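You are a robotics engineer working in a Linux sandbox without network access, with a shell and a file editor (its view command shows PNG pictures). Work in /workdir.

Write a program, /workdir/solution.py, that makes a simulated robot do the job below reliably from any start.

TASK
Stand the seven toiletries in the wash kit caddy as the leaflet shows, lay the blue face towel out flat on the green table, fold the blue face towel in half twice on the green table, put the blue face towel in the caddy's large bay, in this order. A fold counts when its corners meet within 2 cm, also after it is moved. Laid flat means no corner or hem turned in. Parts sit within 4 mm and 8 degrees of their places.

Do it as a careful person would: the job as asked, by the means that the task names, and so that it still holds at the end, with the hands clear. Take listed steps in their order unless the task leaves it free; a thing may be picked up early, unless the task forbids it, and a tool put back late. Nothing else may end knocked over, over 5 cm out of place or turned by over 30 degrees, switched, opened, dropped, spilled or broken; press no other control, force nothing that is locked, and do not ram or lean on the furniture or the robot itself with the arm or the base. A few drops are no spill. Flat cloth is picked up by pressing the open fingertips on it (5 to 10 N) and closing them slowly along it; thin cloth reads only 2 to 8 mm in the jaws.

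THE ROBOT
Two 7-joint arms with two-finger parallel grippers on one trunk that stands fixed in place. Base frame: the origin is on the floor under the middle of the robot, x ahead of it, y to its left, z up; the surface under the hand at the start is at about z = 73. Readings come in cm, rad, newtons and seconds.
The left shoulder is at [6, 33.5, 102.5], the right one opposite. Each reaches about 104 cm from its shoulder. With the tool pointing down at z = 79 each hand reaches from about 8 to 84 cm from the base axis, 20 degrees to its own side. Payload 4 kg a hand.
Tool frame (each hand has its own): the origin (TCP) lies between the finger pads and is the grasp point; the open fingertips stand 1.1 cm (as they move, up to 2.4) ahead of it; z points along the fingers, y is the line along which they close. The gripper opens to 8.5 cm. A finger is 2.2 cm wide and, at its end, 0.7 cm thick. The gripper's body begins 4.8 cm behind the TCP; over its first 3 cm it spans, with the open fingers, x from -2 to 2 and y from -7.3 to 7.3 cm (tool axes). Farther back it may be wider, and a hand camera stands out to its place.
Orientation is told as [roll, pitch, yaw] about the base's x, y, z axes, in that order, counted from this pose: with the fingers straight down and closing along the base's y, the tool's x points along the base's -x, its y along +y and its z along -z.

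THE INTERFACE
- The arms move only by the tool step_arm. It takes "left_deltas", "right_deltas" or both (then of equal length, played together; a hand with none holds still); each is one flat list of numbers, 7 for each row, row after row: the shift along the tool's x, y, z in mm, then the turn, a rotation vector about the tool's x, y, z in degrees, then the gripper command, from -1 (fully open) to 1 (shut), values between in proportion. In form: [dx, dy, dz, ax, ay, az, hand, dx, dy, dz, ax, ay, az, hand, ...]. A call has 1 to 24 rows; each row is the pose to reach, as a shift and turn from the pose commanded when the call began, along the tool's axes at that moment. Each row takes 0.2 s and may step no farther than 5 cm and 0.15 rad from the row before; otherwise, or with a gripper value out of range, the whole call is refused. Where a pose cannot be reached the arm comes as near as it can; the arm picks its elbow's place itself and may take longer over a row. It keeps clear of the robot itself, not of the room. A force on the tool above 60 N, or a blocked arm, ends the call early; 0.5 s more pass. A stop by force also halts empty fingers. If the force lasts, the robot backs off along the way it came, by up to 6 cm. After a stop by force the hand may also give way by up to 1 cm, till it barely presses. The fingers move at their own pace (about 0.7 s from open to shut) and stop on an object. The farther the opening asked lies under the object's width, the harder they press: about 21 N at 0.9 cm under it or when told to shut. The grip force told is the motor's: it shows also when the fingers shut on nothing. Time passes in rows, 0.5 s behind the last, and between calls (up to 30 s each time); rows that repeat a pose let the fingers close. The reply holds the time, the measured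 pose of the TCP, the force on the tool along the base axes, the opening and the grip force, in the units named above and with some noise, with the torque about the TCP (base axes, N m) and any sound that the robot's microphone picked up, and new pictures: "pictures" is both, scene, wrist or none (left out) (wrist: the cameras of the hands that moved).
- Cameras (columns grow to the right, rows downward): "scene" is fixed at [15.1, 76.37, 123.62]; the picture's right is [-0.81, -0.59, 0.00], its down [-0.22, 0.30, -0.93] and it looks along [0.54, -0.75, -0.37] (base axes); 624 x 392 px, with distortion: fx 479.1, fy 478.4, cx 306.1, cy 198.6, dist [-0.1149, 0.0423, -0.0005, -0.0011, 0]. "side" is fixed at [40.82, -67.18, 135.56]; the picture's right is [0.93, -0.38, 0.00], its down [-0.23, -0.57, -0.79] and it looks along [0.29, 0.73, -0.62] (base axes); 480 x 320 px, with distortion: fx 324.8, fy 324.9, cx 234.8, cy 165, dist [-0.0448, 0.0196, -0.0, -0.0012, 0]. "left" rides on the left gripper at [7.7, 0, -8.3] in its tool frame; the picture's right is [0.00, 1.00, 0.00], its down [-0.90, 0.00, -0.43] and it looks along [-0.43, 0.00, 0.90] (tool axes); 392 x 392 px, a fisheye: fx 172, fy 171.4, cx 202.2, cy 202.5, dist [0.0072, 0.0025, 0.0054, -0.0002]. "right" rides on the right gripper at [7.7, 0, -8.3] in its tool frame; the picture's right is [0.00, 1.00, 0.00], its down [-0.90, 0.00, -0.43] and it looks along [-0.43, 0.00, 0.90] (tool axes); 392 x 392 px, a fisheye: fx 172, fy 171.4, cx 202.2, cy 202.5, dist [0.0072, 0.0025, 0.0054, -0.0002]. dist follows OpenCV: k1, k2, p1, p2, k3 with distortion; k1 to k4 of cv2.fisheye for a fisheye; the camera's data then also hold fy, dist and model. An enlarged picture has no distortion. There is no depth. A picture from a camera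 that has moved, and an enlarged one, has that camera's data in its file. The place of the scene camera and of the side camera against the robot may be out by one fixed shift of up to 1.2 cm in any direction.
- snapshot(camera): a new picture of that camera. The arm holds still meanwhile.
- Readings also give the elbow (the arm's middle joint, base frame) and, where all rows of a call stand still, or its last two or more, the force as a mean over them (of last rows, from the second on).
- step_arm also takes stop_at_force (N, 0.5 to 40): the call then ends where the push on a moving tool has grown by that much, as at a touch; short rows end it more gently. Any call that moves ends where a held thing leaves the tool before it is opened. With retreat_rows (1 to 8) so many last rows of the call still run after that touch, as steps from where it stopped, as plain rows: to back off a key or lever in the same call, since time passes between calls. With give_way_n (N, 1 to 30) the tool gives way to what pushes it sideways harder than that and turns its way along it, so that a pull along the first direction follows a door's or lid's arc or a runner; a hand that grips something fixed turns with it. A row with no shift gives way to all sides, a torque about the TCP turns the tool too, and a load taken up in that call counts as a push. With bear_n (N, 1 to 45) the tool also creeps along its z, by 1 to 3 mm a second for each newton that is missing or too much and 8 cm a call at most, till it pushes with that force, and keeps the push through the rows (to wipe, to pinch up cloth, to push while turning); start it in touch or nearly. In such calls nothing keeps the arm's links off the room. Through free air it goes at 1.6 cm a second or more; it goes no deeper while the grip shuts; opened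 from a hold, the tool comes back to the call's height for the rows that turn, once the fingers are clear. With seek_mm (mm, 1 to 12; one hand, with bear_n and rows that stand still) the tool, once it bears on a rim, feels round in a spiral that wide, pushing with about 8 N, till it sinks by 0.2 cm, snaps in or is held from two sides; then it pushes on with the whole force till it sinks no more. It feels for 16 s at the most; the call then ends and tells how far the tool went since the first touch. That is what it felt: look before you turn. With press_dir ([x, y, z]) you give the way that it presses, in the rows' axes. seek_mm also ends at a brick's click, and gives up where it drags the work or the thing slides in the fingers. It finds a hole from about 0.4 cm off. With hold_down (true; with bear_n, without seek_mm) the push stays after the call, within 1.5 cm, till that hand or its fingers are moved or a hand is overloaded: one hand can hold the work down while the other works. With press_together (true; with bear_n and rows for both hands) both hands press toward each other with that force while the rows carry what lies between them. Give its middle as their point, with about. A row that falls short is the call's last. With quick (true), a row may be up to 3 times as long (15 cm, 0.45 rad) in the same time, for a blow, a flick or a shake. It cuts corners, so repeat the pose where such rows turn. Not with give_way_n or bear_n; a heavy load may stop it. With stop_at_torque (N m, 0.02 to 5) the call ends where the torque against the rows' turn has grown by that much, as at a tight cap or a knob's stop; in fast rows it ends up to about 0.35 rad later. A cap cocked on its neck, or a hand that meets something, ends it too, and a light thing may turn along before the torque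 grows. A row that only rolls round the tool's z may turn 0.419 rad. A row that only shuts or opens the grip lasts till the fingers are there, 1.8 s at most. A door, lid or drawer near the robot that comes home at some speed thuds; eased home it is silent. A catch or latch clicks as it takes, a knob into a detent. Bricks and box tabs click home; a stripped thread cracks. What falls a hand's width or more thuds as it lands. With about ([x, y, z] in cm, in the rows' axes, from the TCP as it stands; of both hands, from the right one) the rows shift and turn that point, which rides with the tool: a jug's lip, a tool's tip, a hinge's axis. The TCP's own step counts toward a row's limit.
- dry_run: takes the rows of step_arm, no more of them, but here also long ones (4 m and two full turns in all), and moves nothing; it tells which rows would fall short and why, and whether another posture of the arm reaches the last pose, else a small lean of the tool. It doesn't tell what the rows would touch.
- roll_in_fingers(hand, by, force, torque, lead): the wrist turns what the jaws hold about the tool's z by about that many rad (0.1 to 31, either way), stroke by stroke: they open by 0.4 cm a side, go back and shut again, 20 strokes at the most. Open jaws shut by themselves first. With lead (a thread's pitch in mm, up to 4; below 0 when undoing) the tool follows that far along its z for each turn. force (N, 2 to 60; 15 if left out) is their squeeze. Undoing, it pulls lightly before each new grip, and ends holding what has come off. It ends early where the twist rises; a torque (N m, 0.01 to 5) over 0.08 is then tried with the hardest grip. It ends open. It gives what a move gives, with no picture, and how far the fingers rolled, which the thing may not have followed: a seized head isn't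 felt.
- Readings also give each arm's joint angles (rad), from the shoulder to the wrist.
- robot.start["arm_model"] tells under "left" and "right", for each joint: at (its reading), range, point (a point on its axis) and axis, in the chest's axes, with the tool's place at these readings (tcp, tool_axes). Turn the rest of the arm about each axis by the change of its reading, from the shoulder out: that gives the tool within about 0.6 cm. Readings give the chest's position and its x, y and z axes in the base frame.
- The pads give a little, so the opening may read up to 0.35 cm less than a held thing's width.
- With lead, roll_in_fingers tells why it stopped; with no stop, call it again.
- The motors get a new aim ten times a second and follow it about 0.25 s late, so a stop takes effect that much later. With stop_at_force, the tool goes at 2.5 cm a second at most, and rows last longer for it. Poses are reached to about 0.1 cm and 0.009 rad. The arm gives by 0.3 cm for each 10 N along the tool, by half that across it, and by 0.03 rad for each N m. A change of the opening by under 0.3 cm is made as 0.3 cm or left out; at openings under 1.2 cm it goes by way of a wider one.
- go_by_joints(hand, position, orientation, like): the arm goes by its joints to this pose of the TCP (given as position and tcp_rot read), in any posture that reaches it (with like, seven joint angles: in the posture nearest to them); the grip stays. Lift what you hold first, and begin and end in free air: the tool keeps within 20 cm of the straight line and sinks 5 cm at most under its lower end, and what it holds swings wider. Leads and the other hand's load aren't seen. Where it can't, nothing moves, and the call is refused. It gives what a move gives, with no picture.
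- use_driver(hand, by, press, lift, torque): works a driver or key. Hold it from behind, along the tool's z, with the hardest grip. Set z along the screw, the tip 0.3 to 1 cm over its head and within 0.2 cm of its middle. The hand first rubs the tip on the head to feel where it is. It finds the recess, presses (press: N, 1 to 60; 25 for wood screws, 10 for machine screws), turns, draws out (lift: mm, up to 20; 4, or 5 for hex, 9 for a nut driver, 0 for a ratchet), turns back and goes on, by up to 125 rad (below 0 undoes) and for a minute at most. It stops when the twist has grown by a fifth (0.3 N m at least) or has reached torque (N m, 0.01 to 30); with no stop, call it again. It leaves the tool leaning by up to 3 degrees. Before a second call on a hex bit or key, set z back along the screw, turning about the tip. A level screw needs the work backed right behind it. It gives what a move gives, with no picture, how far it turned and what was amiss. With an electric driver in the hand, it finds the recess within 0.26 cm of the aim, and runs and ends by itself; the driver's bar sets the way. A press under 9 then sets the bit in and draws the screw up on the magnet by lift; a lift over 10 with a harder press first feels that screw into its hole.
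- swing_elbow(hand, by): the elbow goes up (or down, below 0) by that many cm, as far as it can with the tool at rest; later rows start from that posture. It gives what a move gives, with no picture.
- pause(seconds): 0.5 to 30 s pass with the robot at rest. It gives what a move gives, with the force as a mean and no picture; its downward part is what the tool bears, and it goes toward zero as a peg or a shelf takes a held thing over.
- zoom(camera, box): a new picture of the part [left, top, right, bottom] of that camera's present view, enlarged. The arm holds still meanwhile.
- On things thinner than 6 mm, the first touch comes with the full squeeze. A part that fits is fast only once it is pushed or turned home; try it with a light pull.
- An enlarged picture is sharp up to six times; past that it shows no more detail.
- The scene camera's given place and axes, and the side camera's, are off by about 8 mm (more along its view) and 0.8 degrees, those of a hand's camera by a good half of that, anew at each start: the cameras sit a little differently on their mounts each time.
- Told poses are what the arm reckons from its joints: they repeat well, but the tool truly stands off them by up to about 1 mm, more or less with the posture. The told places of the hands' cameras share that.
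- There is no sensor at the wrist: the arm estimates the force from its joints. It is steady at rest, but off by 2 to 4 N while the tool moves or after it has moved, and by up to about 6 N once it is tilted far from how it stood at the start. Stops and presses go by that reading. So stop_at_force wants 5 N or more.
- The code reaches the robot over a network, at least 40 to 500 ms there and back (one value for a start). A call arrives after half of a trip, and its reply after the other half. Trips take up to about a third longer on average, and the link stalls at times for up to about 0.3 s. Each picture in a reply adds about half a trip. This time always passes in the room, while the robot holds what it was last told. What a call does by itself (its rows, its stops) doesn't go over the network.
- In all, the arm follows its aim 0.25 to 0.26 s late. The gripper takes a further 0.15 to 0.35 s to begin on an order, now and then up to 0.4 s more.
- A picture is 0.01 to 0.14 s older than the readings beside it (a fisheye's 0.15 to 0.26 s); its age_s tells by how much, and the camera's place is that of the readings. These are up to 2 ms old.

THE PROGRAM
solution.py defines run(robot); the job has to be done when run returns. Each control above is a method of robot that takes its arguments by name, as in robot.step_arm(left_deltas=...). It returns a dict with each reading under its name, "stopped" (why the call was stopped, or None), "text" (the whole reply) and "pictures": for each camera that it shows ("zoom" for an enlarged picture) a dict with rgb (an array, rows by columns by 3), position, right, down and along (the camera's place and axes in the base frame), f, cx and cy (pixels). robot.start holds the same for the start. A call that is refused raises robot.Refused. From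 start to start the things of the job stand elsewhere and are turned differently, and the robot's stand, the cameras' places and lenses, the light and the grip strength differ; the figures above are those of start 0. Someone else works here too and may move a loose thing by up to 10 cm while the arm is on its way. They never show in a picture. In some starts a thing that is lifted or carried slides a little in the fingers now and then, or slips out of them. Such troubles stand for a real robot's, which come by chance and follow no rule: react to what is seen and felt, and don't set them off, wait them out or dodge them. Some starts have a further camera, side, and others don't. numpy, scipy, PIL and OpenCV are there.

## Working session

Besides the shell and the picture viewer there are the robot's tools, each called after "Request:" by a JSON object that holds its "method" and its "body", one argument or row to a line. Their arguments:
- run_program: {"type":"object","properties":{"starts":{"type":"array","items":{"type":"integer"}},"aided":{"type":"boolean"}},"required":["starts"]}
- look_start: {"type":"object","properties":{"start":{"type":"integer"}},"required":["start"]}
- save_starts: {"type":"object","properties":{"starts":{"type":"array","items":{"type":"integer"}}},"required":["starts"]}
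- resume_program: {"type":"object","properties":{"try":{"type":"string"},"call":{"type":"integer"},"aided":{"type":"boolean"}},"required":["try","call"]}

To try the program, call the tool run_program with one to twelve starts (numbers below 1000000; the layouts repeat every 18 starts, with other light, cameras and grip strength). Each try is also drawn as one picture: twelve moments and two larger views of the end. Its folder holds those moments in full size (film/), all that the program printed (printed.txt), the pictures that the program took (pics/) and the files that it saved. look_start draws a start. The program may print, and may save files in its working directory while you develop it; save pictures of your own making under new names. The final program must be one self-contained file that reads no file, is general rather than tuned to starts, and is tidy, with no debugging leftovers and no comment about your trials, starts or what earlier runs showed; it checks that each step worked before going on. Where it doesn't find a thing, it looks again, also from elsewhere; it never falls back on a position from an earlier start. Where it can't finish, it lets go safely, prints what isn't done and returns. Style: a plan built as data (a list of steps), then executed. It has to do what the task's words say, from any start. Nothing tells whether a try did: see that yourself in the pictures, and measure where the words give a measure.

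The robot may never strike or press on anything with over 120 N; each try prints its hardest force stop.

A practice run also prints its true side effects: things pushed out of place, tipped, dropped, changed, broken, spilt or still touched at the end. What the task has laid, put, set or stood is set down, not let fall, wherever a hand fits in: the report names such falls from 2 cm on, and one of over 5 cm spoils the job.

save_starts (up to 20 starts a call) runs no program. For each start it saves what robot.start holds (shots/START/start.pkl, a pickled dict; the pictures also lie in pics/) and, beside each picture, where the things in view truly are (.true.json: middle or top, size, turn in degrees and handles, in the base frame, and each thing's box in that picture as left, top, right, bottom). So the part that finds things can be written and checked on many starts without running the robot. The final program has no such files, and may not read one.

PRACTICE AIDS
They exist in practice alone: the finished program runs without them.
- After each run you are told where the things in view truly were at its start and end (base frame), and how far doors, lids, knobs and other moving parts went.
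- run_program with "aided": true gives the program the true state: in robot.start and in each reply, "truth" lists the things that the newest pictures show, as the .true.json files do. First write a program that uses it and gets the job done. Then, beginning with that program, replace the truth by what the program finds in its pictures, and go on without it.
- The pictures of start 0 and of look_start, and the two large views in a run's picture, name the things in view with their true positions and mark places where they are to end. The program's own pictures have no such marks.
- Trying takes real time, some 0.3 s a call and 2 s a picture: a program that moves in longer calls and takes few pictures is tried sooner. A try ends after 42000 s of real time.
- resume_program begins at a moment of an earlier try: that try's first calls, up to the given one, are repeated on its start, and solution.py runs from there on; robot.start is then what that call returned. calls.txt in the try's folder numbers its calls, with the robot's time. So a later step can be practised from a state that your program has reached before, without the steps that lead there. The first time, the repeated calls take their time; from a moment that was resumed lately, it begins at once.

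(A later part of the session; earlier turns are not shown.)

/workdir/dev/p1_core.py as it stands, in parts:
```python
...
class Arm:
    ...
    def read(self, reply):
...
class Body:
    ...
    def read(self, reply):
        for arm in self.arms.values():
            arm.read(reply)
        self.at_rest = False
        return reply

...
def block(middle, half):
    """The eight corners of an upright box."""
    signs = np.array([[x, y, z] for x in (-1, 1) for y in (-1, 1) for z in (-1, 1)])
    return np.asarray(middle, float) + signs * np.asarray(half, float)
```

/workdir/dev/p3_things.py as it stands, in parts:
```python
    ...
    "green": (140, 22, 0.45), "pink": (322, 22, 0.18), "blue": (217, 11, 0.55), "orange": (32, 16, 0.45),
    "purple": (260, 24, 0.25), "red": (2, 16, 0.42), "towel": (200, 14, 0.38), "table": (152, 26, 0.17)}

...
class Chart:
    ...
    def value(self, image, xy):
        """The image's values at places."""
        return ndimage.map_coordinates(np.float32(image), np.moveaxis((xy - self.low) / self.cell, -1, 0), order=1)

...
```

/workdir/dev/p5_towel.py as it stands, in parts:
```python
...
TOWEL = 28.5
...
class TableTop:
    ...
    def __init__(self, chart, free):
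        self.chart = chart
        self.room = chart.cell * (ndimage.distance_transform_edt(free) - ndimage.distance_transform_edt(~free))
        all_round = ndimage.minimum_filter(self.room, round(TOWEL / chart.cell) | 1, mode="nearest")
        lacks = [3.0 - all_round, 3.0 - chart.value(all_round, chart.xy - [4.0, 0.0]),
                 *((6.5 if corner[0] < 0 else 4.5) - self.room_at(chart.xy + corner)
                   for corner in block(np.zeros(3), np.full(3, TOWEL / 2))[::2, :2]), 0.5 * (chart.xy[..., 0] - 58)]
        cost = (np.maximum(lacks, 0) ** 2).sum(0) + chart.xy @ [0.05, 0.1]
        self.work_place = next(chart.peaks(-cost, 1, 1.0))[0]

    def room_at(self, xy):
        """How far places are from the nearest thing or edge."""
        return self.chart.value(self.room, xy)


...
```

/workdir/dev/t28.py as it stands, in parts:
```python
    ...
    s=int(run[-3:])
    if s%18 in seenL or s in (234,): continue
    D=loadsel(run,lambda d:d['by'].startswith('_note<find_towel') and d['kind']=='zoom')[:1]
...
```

```bash
cd /workdir && cat dev/p4_*.py
```

```text
# ---------------------------------------------------------------- looking round

PARKED = make_pose((35.0, 52.0), 103.0, 0.9)


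class Job:
    """The robot and what it knows of the things."""

    def __init__(self, robot):
        self.body = Body(robot)
        self.left, self.right = (self.body.arms[hand] for hand in HANDS)
        self.toiletries = leaflet()
        self.caddy = Caddy(self.toiletries)
        self.palettes = {hand: Palette() for hand in HANDS}
        self.hold = self.towel = self.table_top = None
        self.tries, self.last_way = Counter(), 1.0

    def rise(self, hand, z):
        arm = self.body.arms[hand]
        if arm.pose[2] < z - 0.5:
            self.body.move({hand: arm.in_reach(make_pose(arm.pose, z, arm.pose[5]))}, within=2.0)

    def go(self, hand, pose, near=None, opening=None):
        """Takes an empty hand to a pose high over the table."""
        arm = self.body.arms[hand]
        pose = arm.in_reach(arm.unwound(pose, near))
        self.rise(hand, min(pose[2], TABLE + 20))
        if abs(pose[5] - arm.pose[5]) > 1.7 or arm.is_twisted():
            self.rise(hand, TABLE + 22)
            self.body.swing(hand, arm.in_reach(make_pose(pose, max(pose[2], TABLE + 22), pose[5])))
        self.body.move({hand: pose}, opening)

    def park(self, hand):
        arm = self.body.arms[hand]
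        self.rise(hand, PARKED[2] - 6)
        self.body.swing(hand, arm.unwound(PARKED * [1, arm.side, 1, 1, 1, arm.side], near=0.0))

    def others(self, thing=None):
        return [other.hull() for other in self.toiletries if other is not thing and other.foot is not None]

    def view_from(self, place, yaw, points, hand="right"):
        self.go(hand, self.body.camera_over(hand, place, yaw))
        return self.body.look(hand, points)


def fit_mount(caddy, views):
    """Fits the caddy's place and the camera's true mount together: those nine numbers, and how well they fit."""
    def scene(numbers):
        return [(View(view.picture, numbers[3:]), caddy.laid(caddy.edges(), numbers[:3])) for view in views]

    guess, spread = np.r_[caddy.place, np.zeros(6)], np.array([9, 9, 1, 0.5, 0.5, 0.5, 0.01, 0.01, 0.01])
    shifts, rough = lattice((0.12, 0.12, 0.0), (24, 24, 0)), []
    for view, edges in scene(guess):
        placings = edges[:, 0] + shifts[:, None]
        rough.append(view.project(placings[sharpness(view, edges, placings).argmax()]))

    def misses(numbers):
        pixels = np.array([view.project(edges[:, 0]) for view, edges in scene(numbers)])
        return np.r_[(pixels - rough).mean(1).ravel(), (numbers - guess) / spread * [1, 1, 50, *np.ones(6)]]

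    start = least_squares(misses, guess, loss="soft_l1", f_scale=3.0).x
    return fit_outlines(scene, start, (0.8, 0.6, 0.4, 0.25, 0.15), spread)


def calibrate(job, hand, eyes):
    """Measures a hand's camera, its mount and its colours, on the caddy; tells whether that worked."""
    caddy = job.caddy
    deck = caddy.laid(caddy.edges())[:, 0]
    views = [job.view_from(deck.mean(0) + offset, yaw, np.vstack([deck + 2 * UP, deck - 2 * UP]), hand)
             for offset, yaw in eyes]
    numbers, share = fit_mount(caddy, views)
    log('calib',hand,numbers[:6],np.degrees(numbers[6:]),share)  #DBG
    if share < 0.75:
        return False
    if hand == "right":
        caddy.set_at(numbers[:3])
    job.body.camera_error[hand] = numbers[3:]
    chart = Chart(caddy.place[:2] - 25, caddy.place[:2] + 25, 0.5)
    colours, seen = chart.paint(views[0], TABLE)
    beside = seen & caddy.covers(chart.xy, 6.0) & ~caddy.covers(chart.xy, 2.5)
    greenish = beside & (colours[..., 1] > 1.1 * colours[..., 0]) & (colours[..., 1] > 0.95 * colours[..., 2])
    job.palettes[hand] = Palette(np.median(colours[greenish], 0))
    return True


def caddy_sightings(job):
    """Looks for the caddy from one place after another, and notes its rough place each time it shows."""
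    for place in ((50, -22, 116), (44, -42, 114), (48, 4, 114), (36, -16, 118)):
        view = job.view_from(place, -1.0, block([place[0] + 8, place[1], TABLE], [28, 28, 0]))
        found, score = spot_caddy(job.caddy, view)
        log('spot',found,score)  #DBG
        if score > 0.25:
            job.caddy.set_at(found)
            job.caddy.known = False
            yield found


def find_caddy(job):
    """Finds the caddy with the right hand's camera."""
    job.park("left")
    eyes = [((-7, 16, 40), -1.2), ((-7, -14, 40), -1.2), ((0, 0, 21), -1.2), ((0, 0, 30), -2.8), ((0, 0, 21), -4.4)]
    if not any(calibrate(job, "right", eyes) for _ in caddy_sightings(job)):
        raise Trouble("the caddy was not found")


def match_cameras(job):
    """Brings the left hand's camera into line with the right one."""
    job.park("right")
    matched = calibrate(job, "left", [((0, 20, 36), 3.1), ((0, 8, 32), 4.2), ((0, 12, 22), 3.1), ((0, 6, 28), 1.9)])
    job.park("left")
    if not matched:
        refind_caddy(job)
        raise Trouble("the left hand's camera did not see the caddy in its place")


def follow_caddy(job, view, reaches=(0.3, 0.15)):
    """Refits the caddy in a view of the right hand; tells whether nothing speaks against its place."""
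    caddy, arm = job.caddy, job.right
    gripper = [block([0, 0, -low - 2], [front, half, 2]) @ arm.axes.T + arm.pose[:3]
               for _, front, half, low in gripper_parts(arm.opening)[:3]]
    edges = caddy.edges()
    points = caddy.laid(edges)[:, 0]
    edges = edges[view.shows(view.project(points), 8) & ~view.hides(job.others() + gripper, points)]
    if len(edges) < 6:
        return True
    spread = reaches[0] * np.array([0.33, 0.33, 0.007]) * (1.0 if len(edges) >= 30 else 0.2)
    place, share = fit_outlines(lambda p: [(view, caddy.laid(edges, p))], caddy.place, reaches, spread)
    log('caddy',place-caddy.place,round(share,2),len(edges))  #DBG
    if share > 0.45:
        caddy.set_at(place)
    return share > 0.35 or len(edges) < 30


def refind_caddy(job):
    """Measures the caddy anew, and searches for it if it has been moved."""
    def lies_there():
        deck = job.caddy.laid(job.caddy.edges())[:, 0]
        view = job.view_from(deck.mean(0) + 30 * UP, -1.57, block(deck.mean(0), [9, 13, 0]))
        return follow_caddy(job, view, (1.2, 0.8, 0.5, 0.25, 0.15))

    job.caddy.known = lies_there() or any(lies_there() for _ in caddy_sightings(job))
    if not job.caddy.known:
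        raise Trouble("the caddy was not found")


def survey(job, shift):
    """Views of the table round the caddy from three places."""
    views = []
    for offset in ((-14, -14), (-19, 4), (-17, 24)):
        place = job.caddy.place[:2] + offset + shift
        place[0] = np.clip(place[0], 36, 54)
        views.append(job.view_from([*place, TABLE + 41], -1.57, block([place[0] + 4, place[1], RIM], [27, 23, 0])))
    return views


def find_toiletries(job, shift):
    """Notes for each toiletry that is not stowed where it is likely to stand, and where its colour shows."""
    views, caddy, palette = survey(job, shift), job.caddy, job.palettes["right"]
    chart = Chart(caddy.place[:2] - [46, 34], caddy.place[:2] + [15, 54], 0.25)
    beside_caddy = ~caddy.covers(chart.xy, 0.5)
    free = beside_caddy.copy()
    for thing in sorted(job.toiletries, key=lambda thing: thing.colour == "white"):
        if thing.stowed:
            continue
        peaks = list(chart.peaks(standing_scores(thing, views, chart, palette) * free, 3, 4.5))
        log('peaks',thing.name,np.array([[*p,s] for p,s in peaks]).ravel())  #DBG
        thing.likely = [xy for xy, score in peaks if score > max(0.05, 0.3 * peaks[0][1])]
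        if thing.foot is not None:
            near = np.linalg.norm(chart.xy - thing.foot[:2], axis=2) < 25
            scores = colour_scores(thing, views, chart, palette) * near * (beside_caddy | (thing.colour != "white"))
            thing.patches = [xy for xy, score in chart.peaks(scores, 2, 7.0) if score > 0.2]
        if thing.likely:
            thing.stand(thing.likely[0])
            free &= np.linalg.norm(chart.xy - thing.likely[0], axis=2) > 2.4


def look_down_on(job, thing, xy, z):
    """Measures a standing thing from straight above; tells whether it is there."""
    eye = [*xy, max(z + thing.height + 17, TABLE + 26)]
    view = job.view_from(eye, job.right.pose[5], block([*xy, z + thing.height], [4.5, 4.5, 0.5]))
    found = fit_standing(thing, view, job.palettes["right"], xy, z)
    neighbours = [other.foot[:2] for other in job.toiletries if other.stowed and other is not thing]
    if found is None or any(np.linalg.norm(found[:2] - foot) < 2.0 for foot in neighbours):
        return False
    thing.stand(found[:2], found[2], z)
    return True


def view_round(job, xy, half, eye=(0, 0, 30)):
    return job.view_from(np.append(xy, TABLE) + eye, -np.pi / 2, block([*xy, RIM + 1], [half, half, 2]))


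def stands_near(job, thing, xy):
    return any(look_down_on(job, thing, xy, level) for level in job.caddy.levels(xy))


def turn_right_way(thing, views):
    """Turns the noted pose of a fallen box end for end if the views speak for that."""
    merits = {}
    for _ in range(2):
        thing.set_middle(thing.middle(), thing.axes * [1, -1, -1])
        merits[sum(band_at_foot(thing, view) for view in views)] = thing.axes
    log('way round',np.array(list(merits)))  #DBG
    thing.set_middle(thing.middle(), merits[max(merits)])


def look_for_coloured(job, thing, xy):
    """Searches round a place for a coloured thing in any pose; tells whether it is there."""
    palette = job.palettes["right"]
    for _ in range(2):
        views = [view_round(job, xy, 9.5, eye) for eye in ((0, 0, 30), (0, -14, 26), (-14, 0, 26), (0, 9, 28))]
        chart, before = Chart(xy - 13, xy + 13, 0.25), xy
        xy, score = next(chart.peaks(colour_scores(thing, views, chart, palette), 1, 1.0))
        log('colour peak',xy,score)  #DBG
        if score < 0.15 or np.linalg.norm(xy - before) < 4.5:
            break
    found = fit_fallen(thing, views, palette, xy) if score > 0.15 else None
    if found is None:
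        return score > 0.06 and stands_near(job, thing, xy)
    middle, axes = found
    if abs(axes[2, 2]) > 0.8 and stands_near(job, thing, middle[:2]):
        return True
    thing.set_middle(middle, axes)
    side, level = thing.level_side(), job.caddy.levels(middle[:2])[0]
    if abs(axes[2, 2]) < 0.15 and thing.hull()[:, 2].min() < level + 0.6:
        thing.set_middle(np.append(middle[:2], level + thing.size[1 - side] / 2), lying_axes(angle_of(axes[:, 2]), side))
    if not thing.round:
        turn_right_way(thing, views)
    lying_log(thing)  #DBG
    return thing.has_fallen()


def look_for_white(job, thing, xy):
    """Searches round a place for a white box that stands or lies; tells whether it is there."""
    caddy, palette, view = job.caddy, job.palettes["right"], view_round(job, xy, 14)
    for z in (FLOOR, RIM) if caddy.covers(xy, 5.0) else (TABLE,):
        found = fit_standing(thing, view, palette, xy, z, search=5.0)
        if found is not None and stands_near(job, thing, found[:2]):
            return True
    for search in (7.0, 2.0):
        found = fit_lying(thing, view, palette, xy, caddy.levels(xy)[0], search)
        if found is None:
            return False
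        thing.set_middle(*found)
        xy, sideways = thing.middle()[:2], left_of(thing.axes[:, 2])
        view = view_round(job, xy, 8.5, (*(9.0 * sideways * -np.sign(sideways[0]) * (search < 7.0)), 30))
    turn_right_way(thing, [view])
    lying_log(thing)  #DBG
    return True


def locate(job, thing):
    """Measures where the thing stands or lies, first where it is thought to be."""
    look_round = look_for_white if thing.colour == "white" else look_for_coloured
    for shift in (None, (0, 0), (7, 9), (-6, -9)):
        if shift is not None:
            find_toiletries(job, shift)
        if (any(look_down_on(job, thing, xy, TABLE) for xy in thing.likely)
                or any(look_round(job, thing, xy) for xy in thing.patches)):
            thing.likely, thing.patches = [], [thing.middle()[:2]]
            return
    raise Trouble(f"the {thing.name} was not found")


# ---------------------------------------------------------------- holding a toiletry

def gripper_parts(opening):
    """Fingers, knuckles, body, camera and wrist: from and to along the tool's x, half width, lowest point."""
    return [(-1.1, 1.1, opening / 2 + 1.3, -2.4), (-1.7, 1.7, opening / 2 + 3.3, 1.7),
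            (-2.0, 2.0, max(7.0, opening / 2 + 4.0), 3.5), (2.0, 10.5, 3.0, 6.5), (-4.5, 4.5, 4.5, 10.0)]


def room_for(poses, parts, bodies):
    """The least gap between the parts, at any of the poses or above them, and the bodies."""
    points, gap = np.vstack([np.zeros((1, 3)), *bodies]), 9.0
    for pose in poses:
        x, y, z = ((points - pose[:3]) @ axes_of(pose)).T
        for back, front, half, low in parts:
            beyond = np.maximum([np.maximum(back - x, x - front), np.abs(y) - half, low + z], 0)
            gap = min(gap, np.sqrt((beyond ** 2).sum(0).min()))
    return gap


def settle(job, pose, within):
    """Nudges the right hand till a point 5 cm beyond its fingers is at its place."""
    arm = job.right
    for _ in range(4):
        miss = arm.pose[:3] + 5 * arm.axes[:, 2] - pose[:3] - 5 * axes_of(pose)[:, 2]
        if np.linalg.norm(miss[:2]) < within and job.body.miss("right", pose) < 0.25:
            break
        job.body.follow({"right": pose}, rows=2)


def take(job, thing, pose, width):
    """Lowers the open fingers round a thing and shuts them just enough to hold it."""
    body, arm = job.body, job.right
    body.follow({"right": pose}, step=0.5, stop_at_force=10)
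    if body.miss("right", pose) > 0.6:
        raise Trouble(f"the fingers did not get round the {thing.name}")
    settle(job, pose, 0.06)
    body.grip(["right"], width - 0.6, rows=3)
    if thing.has_fallen() and arm.opening < width - 0.4 and width > thing.size[1]:
        width = thing.size[1]
        body.grip(["right"], width - 0.6, rows=3)
    job.hold = Hold(job, thing, max(width, arm.opening))
    if not width - 0.4 < arm.opening < thing.size[0 if thing.has_fallen() or width > thing.size[1] else 1] + 0.3:
        job.hold.release()
        raise Trouble(f"the {thing.name} is not in the fingers")
    return job.hold


def slid(points, slides):
    """Points in the tool's axes after slides along the pads: each a shift in x and z and a turn about y."""
    turns = turned(np.multiply.outer(slides[..., 2], [0.0, 1.0, 0.0]))
    return points @ np.swapaxes(turns, -1, -2) + (slides[..., :2] @ np.eye(3)[[0, 2]])[..., None, :]


class Hold:
    """A toiletry in the right hand: its foot and axes in the tool's axes, and the print on its face."""

    def __init__(self, job, thing, width):
        self.job, self.arm, self.thing, self.width = job, job.right, thing, width
        self.taken_at, self.face, self.pattern = self.arm.pose, None, None
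        self.note()

    def note(self):
< truncated lines 329-398 >
....max() > max(0.5, seen(self.face[::skip]) @ pattern + 0.2))

    def pose_to(self, foot, axes, near_yaw):
        """The tool's pose that gives the thing this foot and these axes."""
        tool = axes @ self.axes.T
        return pose_of(foot - tool @ self.foot, tool, near_yaw)

    def pose_for(self, foot, yaw):
        """The tool's pose that stands the thing upright at a place, with the fingers closing as at this yaw."""
        up = self.axes[:, 2]
        across = unit(np.array([0.0, 1.0, 0.0]) - up[1] * up)
        return self.pose_to(foot, turned([0.0, 0.0, yaw]) @ np.array([np.cross(across, up), across, up]) @ self.axes, yaw)

    def move(self, poses, step=2.0):
        stopped = self.job.body.follow({"right": poses}, step=step)
        drop_now(self)  #DBG
        self.carry_along()
        if stopped or self.job.body.miss("right", np.atleast_2d(poses)[-1]) > 1.0:
            raise Trouble(stopped or f"the {self.thing.name} could not be carried")

    def lower(self, z, step, force):
        """Lowers the thing to a height, or till it bears on something; returns the height that it came to."""
        self.job.body.follow({"right": raised(self.arm.pose, z - self.carry_along())}, step=step, stop_at_force=force)
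        return self.carry_along()

    def carry(self, goal, least=RIM + 3.0):
        """Carries the thing, no higher than is needed, to above a pose of the tool."""
        def at_height(pose, z):
            return raised(pose, z - pose[2] - (hull @ axes_of(pose)[2]).min())

        low, others = self.carry_along(), self.job.others(self.thing)
        here, hull = self.arm.pose[:2], (self.thing.hull() - self.arm.pose[:3]) @ self.arm.axes
        parts = gripper_parts(self.width) + [(hull[:, 0].min(), hull[:, 0].max(), self.width / 2, -hull[:, 2].max())]
        detours = sorted(((here + goal[:2]) / 2 + shift for shift in lattice((4.0, 4.0), (4, 4))),
                         key=lambda via: np.linalg.norm(via - here) + np.linalg.norm(via - goal[:2]))
        detours = [via for via in detours
                   if (via > np.minimum(here, goal[:2]) - 0.1).all() and via[0] < max(here[0], goal[0]) + 4]
        for z in np.maximum(least, TABLE + np.array([0.0, 8.6, 10.2, 12.0])):
            start, end = at_height(self.arm.pose, max(z, low)), at_height(goal, z)
            need = 0.8 * min(1.2, room_for([start, end], parts, others))
            for via in detours[:25]:
                middle = np.append(via, (start + end)[2:] / 2)
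                way = [*np.linspace(start, middle, 16), *np.linspace(middle, end, 16)]
                if all(room_for([pose], parts, others) > need for pose in way):
                    log('carry',z,via)  #DBG
                    return self.move([start, middle, end])
        raise Trouble(f"there is no way for the {self.thing.name}")

    def release(self):
        body, arm = self.job.body, self.arm
        body.grip(["right"], self.width + 0.7, rows=2)
        self.job.hold = None
        body.move({"right": arm.in_reach(raised(arm.pose, 6.5), level=True)}, step=1.5)

    def set_down(self):
        """Lowers the thing onto what is under it, and lets go."""
        self.lower(self.job.caddy.levels(self.thing.middle())[-1] - 0.1, 0.3, 9)
        self.release()

    def put_aside(self):
        """Sets the thing down in the large bay, or where it was taken, and lets go in any case."""
        caddy, pose = self.job.caddy, self.arm.pose
        with suppress(Trouble):
            self.carry(np.r_[caddy.at(SPARE_SPOT)[:2], pose[2:]] if caddy.known else self.taken_at, RIM + 4.5)
        try:
            self.set_down()
        except Trouble:
            self.release()


# ---------------------------------------------------------------- setting a fallen toiletry upright

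SPARE_SPOT = (2.5, 0.0)
LOW_LEAN = 0.96


def grip_across(job, thing, shift=np.zeros(3)):
    """The grip from above on a fallen thing that has the most room: that room, and its pose."""
    arm, width, heights = job.right, thing.lying_width(), thing.hull()[:, 2]
    yaw = angle_of(thing.axes[:, thing.level_side()]) - np.pi / 2
    bodies, grips = job.others(thing) + [job.caddy.hull()], []
    for offset, half_turns in itertools.product((0.0, -1.0, 1.0, -2.0, 2.0), (0, 1)):
        spot = thing.middle() + shift + offset * thing.axes[:, 2]
        tips = make_pose(spot, max(heights.min() + 0.3, spot[2] - 1.6, heights.max() - 5.5), yaw + np.pi * half_turns)
        tips[3:5] = arm.in_reach(raised(tips, 2.4), level=True)[3:5]
        pose = arm.unwound(tips_at(raised(tips, 1.1 * np.linalg.norm(tips[3:5])), width), -np.pi / 2, slack=0.0)
        room = room_for([pose], gripper_parts(width + 0.6), bodies) if tips[2] < spot[2] - 0.6 else 0.0
        grips.append((min(room, 0.6) - 0.03 * abs(offset) - 0.01 * abs(arm.last_joint(pose)), room, pose))
    return max(grips, key=lambda grip: grip[0])[1:]


def draw_clear(job, thing):
    """Presses the fingertips on a lying thing and draws it a little way out to where there is more room."""
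    body, arm, along = job.body, job.right, unit(thing.axes[:, 2] * [1, 1, 0])
    way = max((np.cross(UP, along), np.cross(along, UP), along, -along),
              key=lambda way: grip_across(job, thing, 1.6 * way)[0])
    tips = make_pose(thing.middle() - 0.8 * way, thing.hull()[:, 2].max(), angle_of(along) + np.pi / 2)
    poses = [arm.unwound(tips_at(shifted(tips, [0, 0, 0, 0, 0, turn]), 1.5), slack=0.0) for turn in (0, np.pi)]
    room, pose = max(((room_for([pose, shifted(pose, 3.2 * way)], gripper_parts(1.5), job.others(thing)), pose)
                      for pose in poses), key=lambda option: option[0])
    if room < 0.1:
        raise Trouble(f"there is no room to take the {thing.name}")
    job.go("right", raised(pose, 12.0), pose[5], 1.5)
    pose = arm.in_reach(pose)
    body.move({"right": raised(pose, 2.0)}, step=2.0)
    body.follow({"right": raised(pose, 0.1)}, step=0.4, stop_at_force=10)
    body.follow({"right": arm.pose}, rows=2, bear_n=6)
    body.follow({"right": shifted(arm.pose, 3.2 * way)}, step=0.3, bear_n=6)
    body.move({"right": arm.in_reach(raised(arm.pose, 10.0))}, step=1.5, within=2.0)


def low_grips(job, thing, foot, axes):
    """A slanted grip near the top of a thing that lies in the bay, and the pose that then stands it there.

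    Returns the room for both, and the two poses.
    """
    arm, along, width = job.right, axes[:, 2], thing.lying_width()
    grip = make_pose(foot + (thing.height - 2.0) * along, FLOOR + 2.7, angle_of(along), lean_toward(-along, LOW_LEAN))
    grip = arm.unwound(grip, -np.pi / 2, slack=0.0)
    stand = make_pose(grip[:3] - 2.0 * along, FLOOR + thing.height - 2.0,
                      grip[5] + np.pi * np.sign(arm.side * arm.last_joint(grip)), lean_toward(-along, np.pi / 2 - LOW_LEAN))
    room = room_for([grip, stand], gripper_parts(width + 1.2), job.others(thing) + [job.caddy.hull()])
    return room - abs(arm.stretch(grip)) - abs(arm.stretch(raised(stand, 4.0))), grip, stand


def lay_in_bay(job, hold):
    """Lays a held thing flat in the large bay, turned so that the slanted grip has room."""
    caddy, arm, thing, options = job.caddy, job.right, hold.thing, []
    along, yaw_now = thing.axes[:, 2], arm.pose[5]
    flat = turned(unit(np.cross(UP, along)) * np.clip(np.arcsin(along[2]), -0.8, 0.8)) @ thing.axes
    for spot, yaw in itertools.product(lattice((2.0, 1.5), (2, 1)) + BAY_MIDDLE, (1.6, 1.85, 2.1, 2.35)):
        for turn in caddy.place[2] + np.array([yaw, -yaw]) - angle_of(along):
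            axes = turned([0.0, 0.0, turn]) @ flat
            foot = caddy.at(spot, FLOOR + thing.size[1 - thing.level_side()] / 2) - axes[:, 2] * thing.height / 2
            goal = arm.unwound(hold.pose_to(foot, axes, yaw_now + turn), slack=0.0)
            room = min(low_grips(job, thing, foot, axes)[0],
                       room_for([goal], gripper_parts(hold.width + 1.0), job.others(thing) + [caddy.hull()]))
            stretch = abs(arm.stretch(raised(goal, 9.0))) + abs(arm.stretch(goal))
            options.append((min(room, 1.5) - stretch - 0.1 * abs(goal[5] - yaw_now), goal))
    log('lay',max(options, key=lambda option: option[0]))  #DBG
    hold.carry(max(options, key=lambda option: option[0])[1], RIM + 1.5)
    hold.set_down()


def stand_in_bay(job, hold):
    """Stands a held thing, which was only leaning, on its foot in the large bay."""
    arm, spot = job.right, job.caddy.at(SPARE_SPOT, FLOOR)
    goals = [arm.unwound(hold.pose_for(spot, yaw), slack=0.0) for yaw in np.arange(0, 2 * np.pi, 0.4)]
    hold.carry(max(goals, key=lambda goal: min(room_for([goal], gripper_parts(hold.width + 1.0), job.others(hold.thing)), 1.5)
                   - abs(arm.stretch(raised(goal, 6.0))) - 0.1 * abs(goal[5] - arm.pose[5])), RIM + 1.5)
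    hold.set_down()


def move_to_bay(job, thing):
    """Takes a fallen thing from above and sets it down in the large bay."""
    room, pose = grip_across(job, thing)
    log('across',room,pose)  #DBG
    if room < 0.1:
        return draw_clear(job, thing)
    width = thing.lying_width()
    job.go("right", raised(pose, 12.0), pose[5], width + min(0.6 + room, 2.0))
    job.body.move({"right": raised(pose, 6.0)}, step=2.0)
    hold = take(job, thing, pose, width)
    (stand_in_bay if thing.axes[2, 2] > 0.72 else lay_in_bay)(job, hold)


def set_upright(job, thing):
    """One step toward standing a fallen thing up: out of a tight spot, into the bay, or onto its foot."""
    room, grip, stand = low_grips(job, thing, thing.foot, thing.axes)
    log('low',room,grip,stand)  #DBG
    if room < 0.3 or abs(thing.axes[2, 2]) > 0.01 or not job.caddy.in_bay(thing.hull(), 0.3).all():
        return move_to_bay(job, thing)
    width = thing.lying_width()
    job.go("right", make_pose(grip, TABLE + 22, grip[5]), grip[5], width + 1.4)
    job.body.move({"right": [raised(grip, 15.0), raised(grip, 4.0)]}, step=2.0)
    hold = take(job, thing, grip, width)
    stand = raised(hold.pose_for(np.append(stand[:2], FLOOR), stand[5]), 3.5)
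    hold.move([raised(grip, stand[2] - grip[2]), stand])
    hold.set_down()


# ---------------------------------------------------------------- standing the toiletries in the caddy

def plan_grip(job, thing):
    """The grip with the most room at both ends: its pose, the width held, and the yaw at the socket."""
    arm, caddy, others = job.right, job.caddy, job.others(thing)
    own_yaw = angle_of(thing.axes[:, 0])
    if thing.round:
        ways = [(yaw, thing.size[0], -1.5 * np.pi, 0.0) for yaw in np.arange(-np.pi, np.pi, 0.13)]
    else:
        ways = [(own_yaw + np.pi * k + turn, thing.size[side], end, 0.35 * side)
                for k in (0, 1) for side, turn, end in ((0, np.pi / 2, 0.0), (1, 0.0, -1.5 * np.pi))]
    grips = []
    for yaw, width, end_yaw, cost in ways:
        end_yaw += caddy.place[2]
        for depth in (2.7, 2.0) if thing.round else (2.7, 1.7, 0.7, -0.2):
            pose = arm.unwound(make_pose(thing.foot, thing.foot[2] + thing.height - depth, yaw), end_yaw, slack=0.0)
            pose = arm.in_reach(pose, level=True)
            lean = turned([0, 0, end_yaw - pose[5]])[:2, :2] @ pose[3:5]
            end = make_pose(caddy.at(thing.socket), FLOOR + thing.height - depth, end_yaw, lean)
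            room = min(room_for([pose], gripper_parts(width + 1.0), others + [caddy.hull() - 0.15 * UP]),
                       1.5 * room_for([end], gripper_parts(width + 0.7), others))
            in_sight = room_for([pose], [(2.0, 6.0, 0.5, -1.0)], others) > 0.5
            merit = (min(room, 0.9) + 0.1 * min(room, 2) + 0.1 * depth + 0.15 * in_sight - cost
                     - 0.07 * abs(pose[5] - end_yaw) - 2 * np.linalg.norm(lean))
            if room > 0.1 and arm.stretch(pose) == 0:
                grips.append((merit, pose, width, end_yaw))
    if not grips:
        raise Trouble(f"there is no room to take the {thing.name}")
    log('grip',thing.name,max(grips, key=lambda grip: grip[0]))  #DBG
    return max(grips, key=lambda grip: grip[0])[1:]


def pick(job, thing):
    """Grips a standing toiletry; returns the hold and the yaw for its socket."""
    body, arm = job.body, job.right
    pose, width, end_yaw = plan_grip(job, thing)
    if abs(pose[5] - arm.pose[5]) > 0.7:
        job.go("right", body.camera_over("right", [*thing.foot[:2], body.camera("right").place[2]], pose[5]), pose[5])
        if not look_down_on(job, thing, thing.foot[:2], thing.foot[2]):
            raise Trouble(f"the {thing.name} has moved")
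        pose, width, end_yaw = plan_grip(job, thing)
    hover = raised(pose, thing.foot[2] + thing.height + 3.2 - pose[2])
    body.move({"right": [arm.in_reach(raised(hover, 4.0)), arm.in_reach(hover)]}, width + 1.0)
    view = body.look("right", block(thing.foot + UP * (thing.height - 1), [3.2, 3.2, 2.0]))
    if not still_stands(thing, view, job.palettes["right"]):
        raise Trouble(f"the {thing.name} has moved")
    hold = take(job, thing, pose, width)
    hold.study()
    return hold, end_yaw


def insert(job, hold, yaw):
    """Brings the held thing over its socket, with two looks at both, and slides it in."""
    thing, caddy = hold.thing, job.caddy

    def over_socket(gap):
        return hold.pose_for(caddy.at(thing.socket, RIM + gap), yaw)

    hold.carry(over_socket(0.0))
    for gap in (3.0, 0.7):
        job.body.follow({"right": over_socket(gap)}, step=0.5, stop_at_force=12)
        if hold.carry_along() > RIM + gap + 0.6:
            raise Trouble(f"the {thing.name} met something above its socket")
        settle(job, over_socket(gap), 0.1)
        view = hold.picture(block(caddy.at(thing.socket), [5.5, 5.5, 0]))
        hold.carry_along()
        hold.check(view)
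        if not follow_caddy(job, view):
            caddy.known = False
            raise Trouble("the caddy has moved")
    settle(job, over_socket(0.3), 0.03)
    if hold.lower(RIM - 0.7, 0.15, 7) > RIM - 0.4:
        log('SEEK',thing.foot-caddy.at(thing.socket),job.right.force)  #DBG
        job.body.follow({"right": job.right.pose}, rows=4, bear_n=10, seek_mm=4)
    log('entered',hold.carry_along()-RIM,job.right.force)  #DBG
    if hold.lower(FLOOR - 1.5, 0.2, 9) > FLOOR + 0.9:
        raise Trouble(f"the {thing.name} did not go into its socket")
    hold.release()


def in_socket(job, thing):
    return np.linalg.norm(thing.foot - job.caddy.at(thing.socket, FLOOR)) < 0.4 and not thing.has_fallen()


def stand_in_caddy(thing, job):
    if not job.caddy.known:
        refind_caddy(job)
    for _ in range(6):
        locate(job, thing)
        if not thing.has_fallen():
            return None if in_socket(job, thing) else insert(job, *pick(job, thing))
        set_upright(job, thing)
    raise Trouble(f"the {thing.name} could not be set upright")


def is_stowed(thing, job):
    thing.stowed = look_down_on(job, thing, job.caddy.at(thing.socket)[:2], FLOOR) and in_socket(job, thing)
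    log('stowed',thing.name,thing.stowed)  #DBG
    return thing.stowed
```

```bash
cd /workdir/dev && sed -i 's/"table": (152, 26, 0.17)/"table": (144, 38, 0.15)/' p3_things.py && sed -i 's/if s%18 in seenL or s in (234,): continue/if (s%18 in seenL or s in (234,)) and s not in (223,217,209,208,201,199): continue/' t28.py && python3 t28.py
```

```text
245 L 11 tx 69.7 [61.75  1.95] block gap x,y [5.2 1. ] caddy gap 5.6 front 11.8 room [ 5.94  5.76  6.25 18.58]
244 L 10 tx 59.7 [52.25 12.8 ] block gap x,y [5.7  0.15] caddy gap 4.8 front 12.3 room [ 6.32  6.09  3.75 20.75]
243 L 9 tx 64.7 [58.  13.1] block gap x,y [ 6.45 -0.15] caddy gap 4.4 front 13.0 room [ 6.8   6.49  4.51 14.32]
242 L 8 tx 64.7 [58.25  3.5 ] block gap x,y [ 6.7  -0.55] caddy gap 5.8 front 13.3 room [ 6.91  6.49  4.5  18.2 ]
241 L 7 tx 59.7 [58.75 19.75] block gap x,y [ 12.2 -11.8] caddy gap 17.6 front 18.8 room [5.7  6.01 4.   9.  ]
240 L 6 tx 69.7 [61.   -3.85] block gap x,y [4.45 1.8 ] caddy gap 4.1 front 11.0 room [ 5.37  5.49  4.25 18.9 ]
239 L 5 tx 64.7 [56.75  2.  ] block gap x,y [5.2  0.95] caddy gap 4.8 front 11.8 room [ 6.01  6.01  4.   19.77]
238 L 4 tx 69.7 [62.25  3.45] block gap x,y [ 5.7 -0.5] caddy gap 5.1 front 12.3 room [ 6.08  5.93  5.5  17.88]
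237 L 3 tx 64.7 [54.25 -1.6 ] block gap x,y [2.7  4.55] caddy gap 3.4 front 9.3 room [ 6.25  6.21  4.37 15.74]
236 L 2 tx 64.7 [58.75 24.75] block gap x,y [  7.2 -11.8] caddy gap 16.6 front 13.8 room [ 6.41 15.75  4.16  9.  ]
235 L 1 tx 64.7 [54.75  3.5 ] block gap x,y [3.2  4.45] caddy gap 4.4 front 9.8 room [ 6.37  7.    4.37 17.69]
223 L 7 tx 59.7 [52.25  7.  ] block gap x,y [5.7  0.95] caddy gap 4.8 front 12.3 room [ 6.25  6.25  4.32 20.  ]
217 L 1 tx 64.7 [54.5   3.25] block gap x,y [2.95 4.7 ] caddy gap 4.1 front 9.5 room [ 6.4   6.95  4.5  17.6 ]
216 L 0 tx 74.7 [66.25 12.75] block gap x,y [4.7 0.2] caddy gap 5.6 front 11.3 room [ 6.37  6.49  4.   19.58]
209 L 11 tx 69.7 [61.75  1.7 ] block gap x,y [5.2  1.25] caddy gap 5.4 front 11.8 room [ 5.85  5.84  6.25 18.38]
208 L 10 tx 59.7 [52.5 12.8] block gap x,y [5.95 0.15] caddy gap 4.8 front 12.5 room [ 6.37  6.18  4.   20.75]
201 L 3 tx 64.7 [57.   0.9] block gap x,y [5.45 2.05] caddy gap 5.8 front 12.0 room [ 6.37  6.37  6.25 15.91]
199 L 1 tx 64.7 [54.25  3.1 ] block gap x,y [2.7  4.85] caddy gap 3.8 front 9.3 room [ 6.45  7.27  4.5  17.67]
```

View /workdir/dev/a.png

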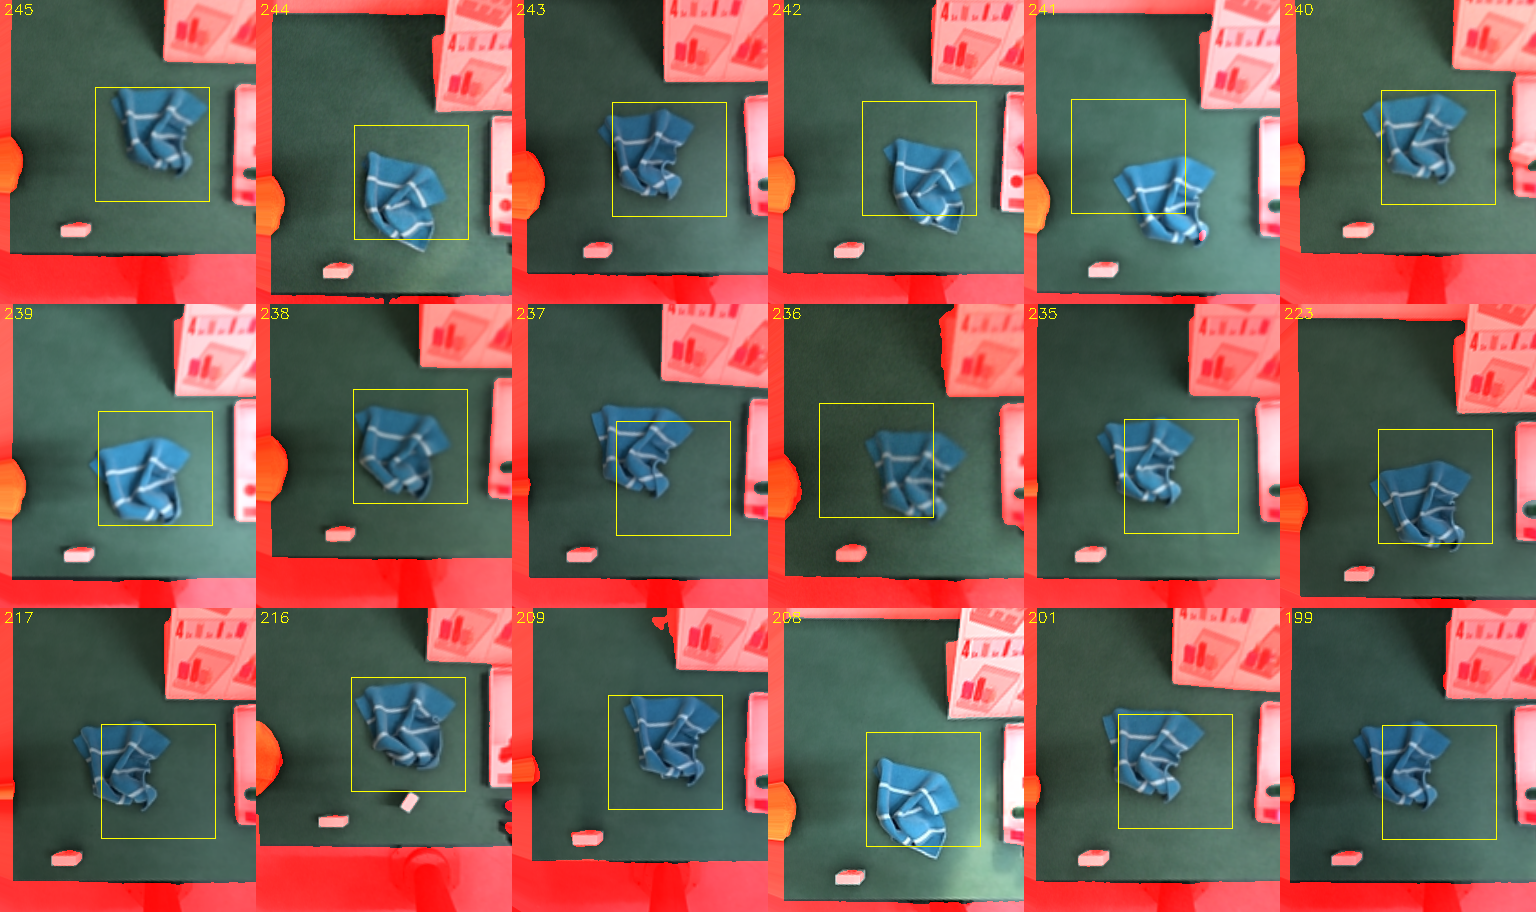

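```bash
cd /workdir/dev && python3 - <<'EOF'
s=open('p5_towel.py').read()
old=s[s.index("        lacks = [3.0 - all_round"):s.index("        self.work_place = next(")]
new='''        corners = block(np.zeros(3), np.full(3, TOWEL / 2))[::2, :2]
        lacks = [3.0 - all_round, 3.0 - chart.value(all_round, chart.xy - [4.0, 0.0]),
                 *((6.5 if corner[0] < 0 else 4.5) - self.room_at(chart.xy + corner) for corner in corners),
                 0.5 * (chart.xy[..., 0] - 58), 0.35 * (chart.xy[..., 1] - 13)]
        cost = (np.maximum(lacks, 0) ** 2).sum(0) + chart.xy @ [0.05, 0.1]
'''
open('p5_towel.py','w').write(s.replace(old,new))
EOF
python3 t28.py | cut -c1-150; ls t*.py | tr '\n' ' '; grep -l fit_standing t*.py
```

```text
245 L 11 tx 69.7 [61.75  1.95] block gap x,y [5.2 1. ] caddy gap 5.6 front 11.8 room [ 5.94  5.76  6.25 18.58]
244 L 10 tx 59.7 [52.25 12.8 ] block gap x,y [5.7  0.15] caddy gap 4.8 front 12.3 room [ 6.32  6.09  3.75 20.75]
243 L 9 tx 64.7 [58.  13.1] block gap x,y [ 6.45 -0.15] caddy gap 4.4 front 13.0 room [ 6.8   6.49  4.51 14.32]
242 L 8 tx 64.7 [58.25  3.5 ] block gap x,y [ 6.7  -0.55] caddy gap 5.8 front 13.3 room [ 6.91  6.49  4.5  18.2 ]
241 L 7 tx 59.7 [59.25 19.25] block gap x,y [ 12.7 -11.3] caddy gap 17.1 front 19.3 room [6.08 6.05 3.5  9.5 ]
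240 L 6 tx 69.7 [61.   -3.85] block gap x,y [4.45 1.8 ] caddy gap 4.1 front 11.0 room [ 5.37  5.49  4.25 18.9 ]
239 L 5 tx 64.7 [56.75  2.  ] block gap x,y [5.2  0.95] caddy gap 4.8 front 11.8 room [ 6.01  6.01  4.   19.77]
238 L 4 tx 69.7 [62.25  3.45] block gap x,y [ 5.7 -0.5] caddy gap 5.1 front 12.3 room [ 6.08  5.93  5.5  17.88]
237 L 3 tx 64.7 [54.25 -1.6 ] block gap x,y [2.7  4.55] caddy gap 3.4 front 9.3 room [ 6.25  6.21  4.37 15.74]
236 L 2 tx 64.7 [57.5 13.5] block gap x,y [ 5.95 -0.55] caddy gap 5.4 front 12.5 room [ 5.84  6.13  3.   20.25]
235 L 1 tx 64.7 [54.75  3.5 ] block gap x,y [3.2  4.45] caddy gap 4.4 front 9.8 room [ 6.37  7.    4.37 17.69]
223 L 7 tx 59.7 [52.25  7.  ] block gap x,y [5.7  0.95] caddy gap 4.8 front 12.3 room [ 6.25  6.25  4.32 20.  ]
217 L 1 tx 64.7 [54.5   3.25] block gap x,y [2.95 4.7 ] caddy gap 4.1 front 9.5 room [ 6.4   6.95  4.5  17.6 ]
216 L 0 tx 74.7 [66.25 12.75] block gap x,y [4.7 0.2] caddy gap 5.6 front 11.3 room [ 6.37  6.49  4.   19.58]
209 L 11 tx 69.7 [61.75  1.7 ] block gap x,y [5.2  1.25] caddy gap 5.4 front 11.8 room [ 5.85  5.84  6.25 18.38]
208 L 10 tx 59.7 [52.5 12.8] block gap x,y [5.95 0.15] caddy gap 4.8 front 12.5 room [ 6.37  6.18  4.   20.75]
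201 L 3 tx 64.7 [57.   0.9] block gap x,y [5.45 2.05] caddy gap 5.8 front 12.0 room [ 6.37  6.37  6.25 15.91]
199 L 1 tx 64.7 [54.25  3.1 ] block gap x,y [2.7  4.85] caddy gap 3.8 front 9.3 room [ 6.45  7.27  4.5  17.67]
t1.py t10.py t11.py t12.py t13.py t14.py t15.py t16.py t17.py t18.py t19.py t2.py t20.py t21.py t22.py t23.py t24.py t25.py t26.py t27.py t28.py t29.py t3.py t4.py t5.py t6.py t7.py t8.py t9.py tc.py td.py tf.py ts.py tv.py t11.py
t6.py
```

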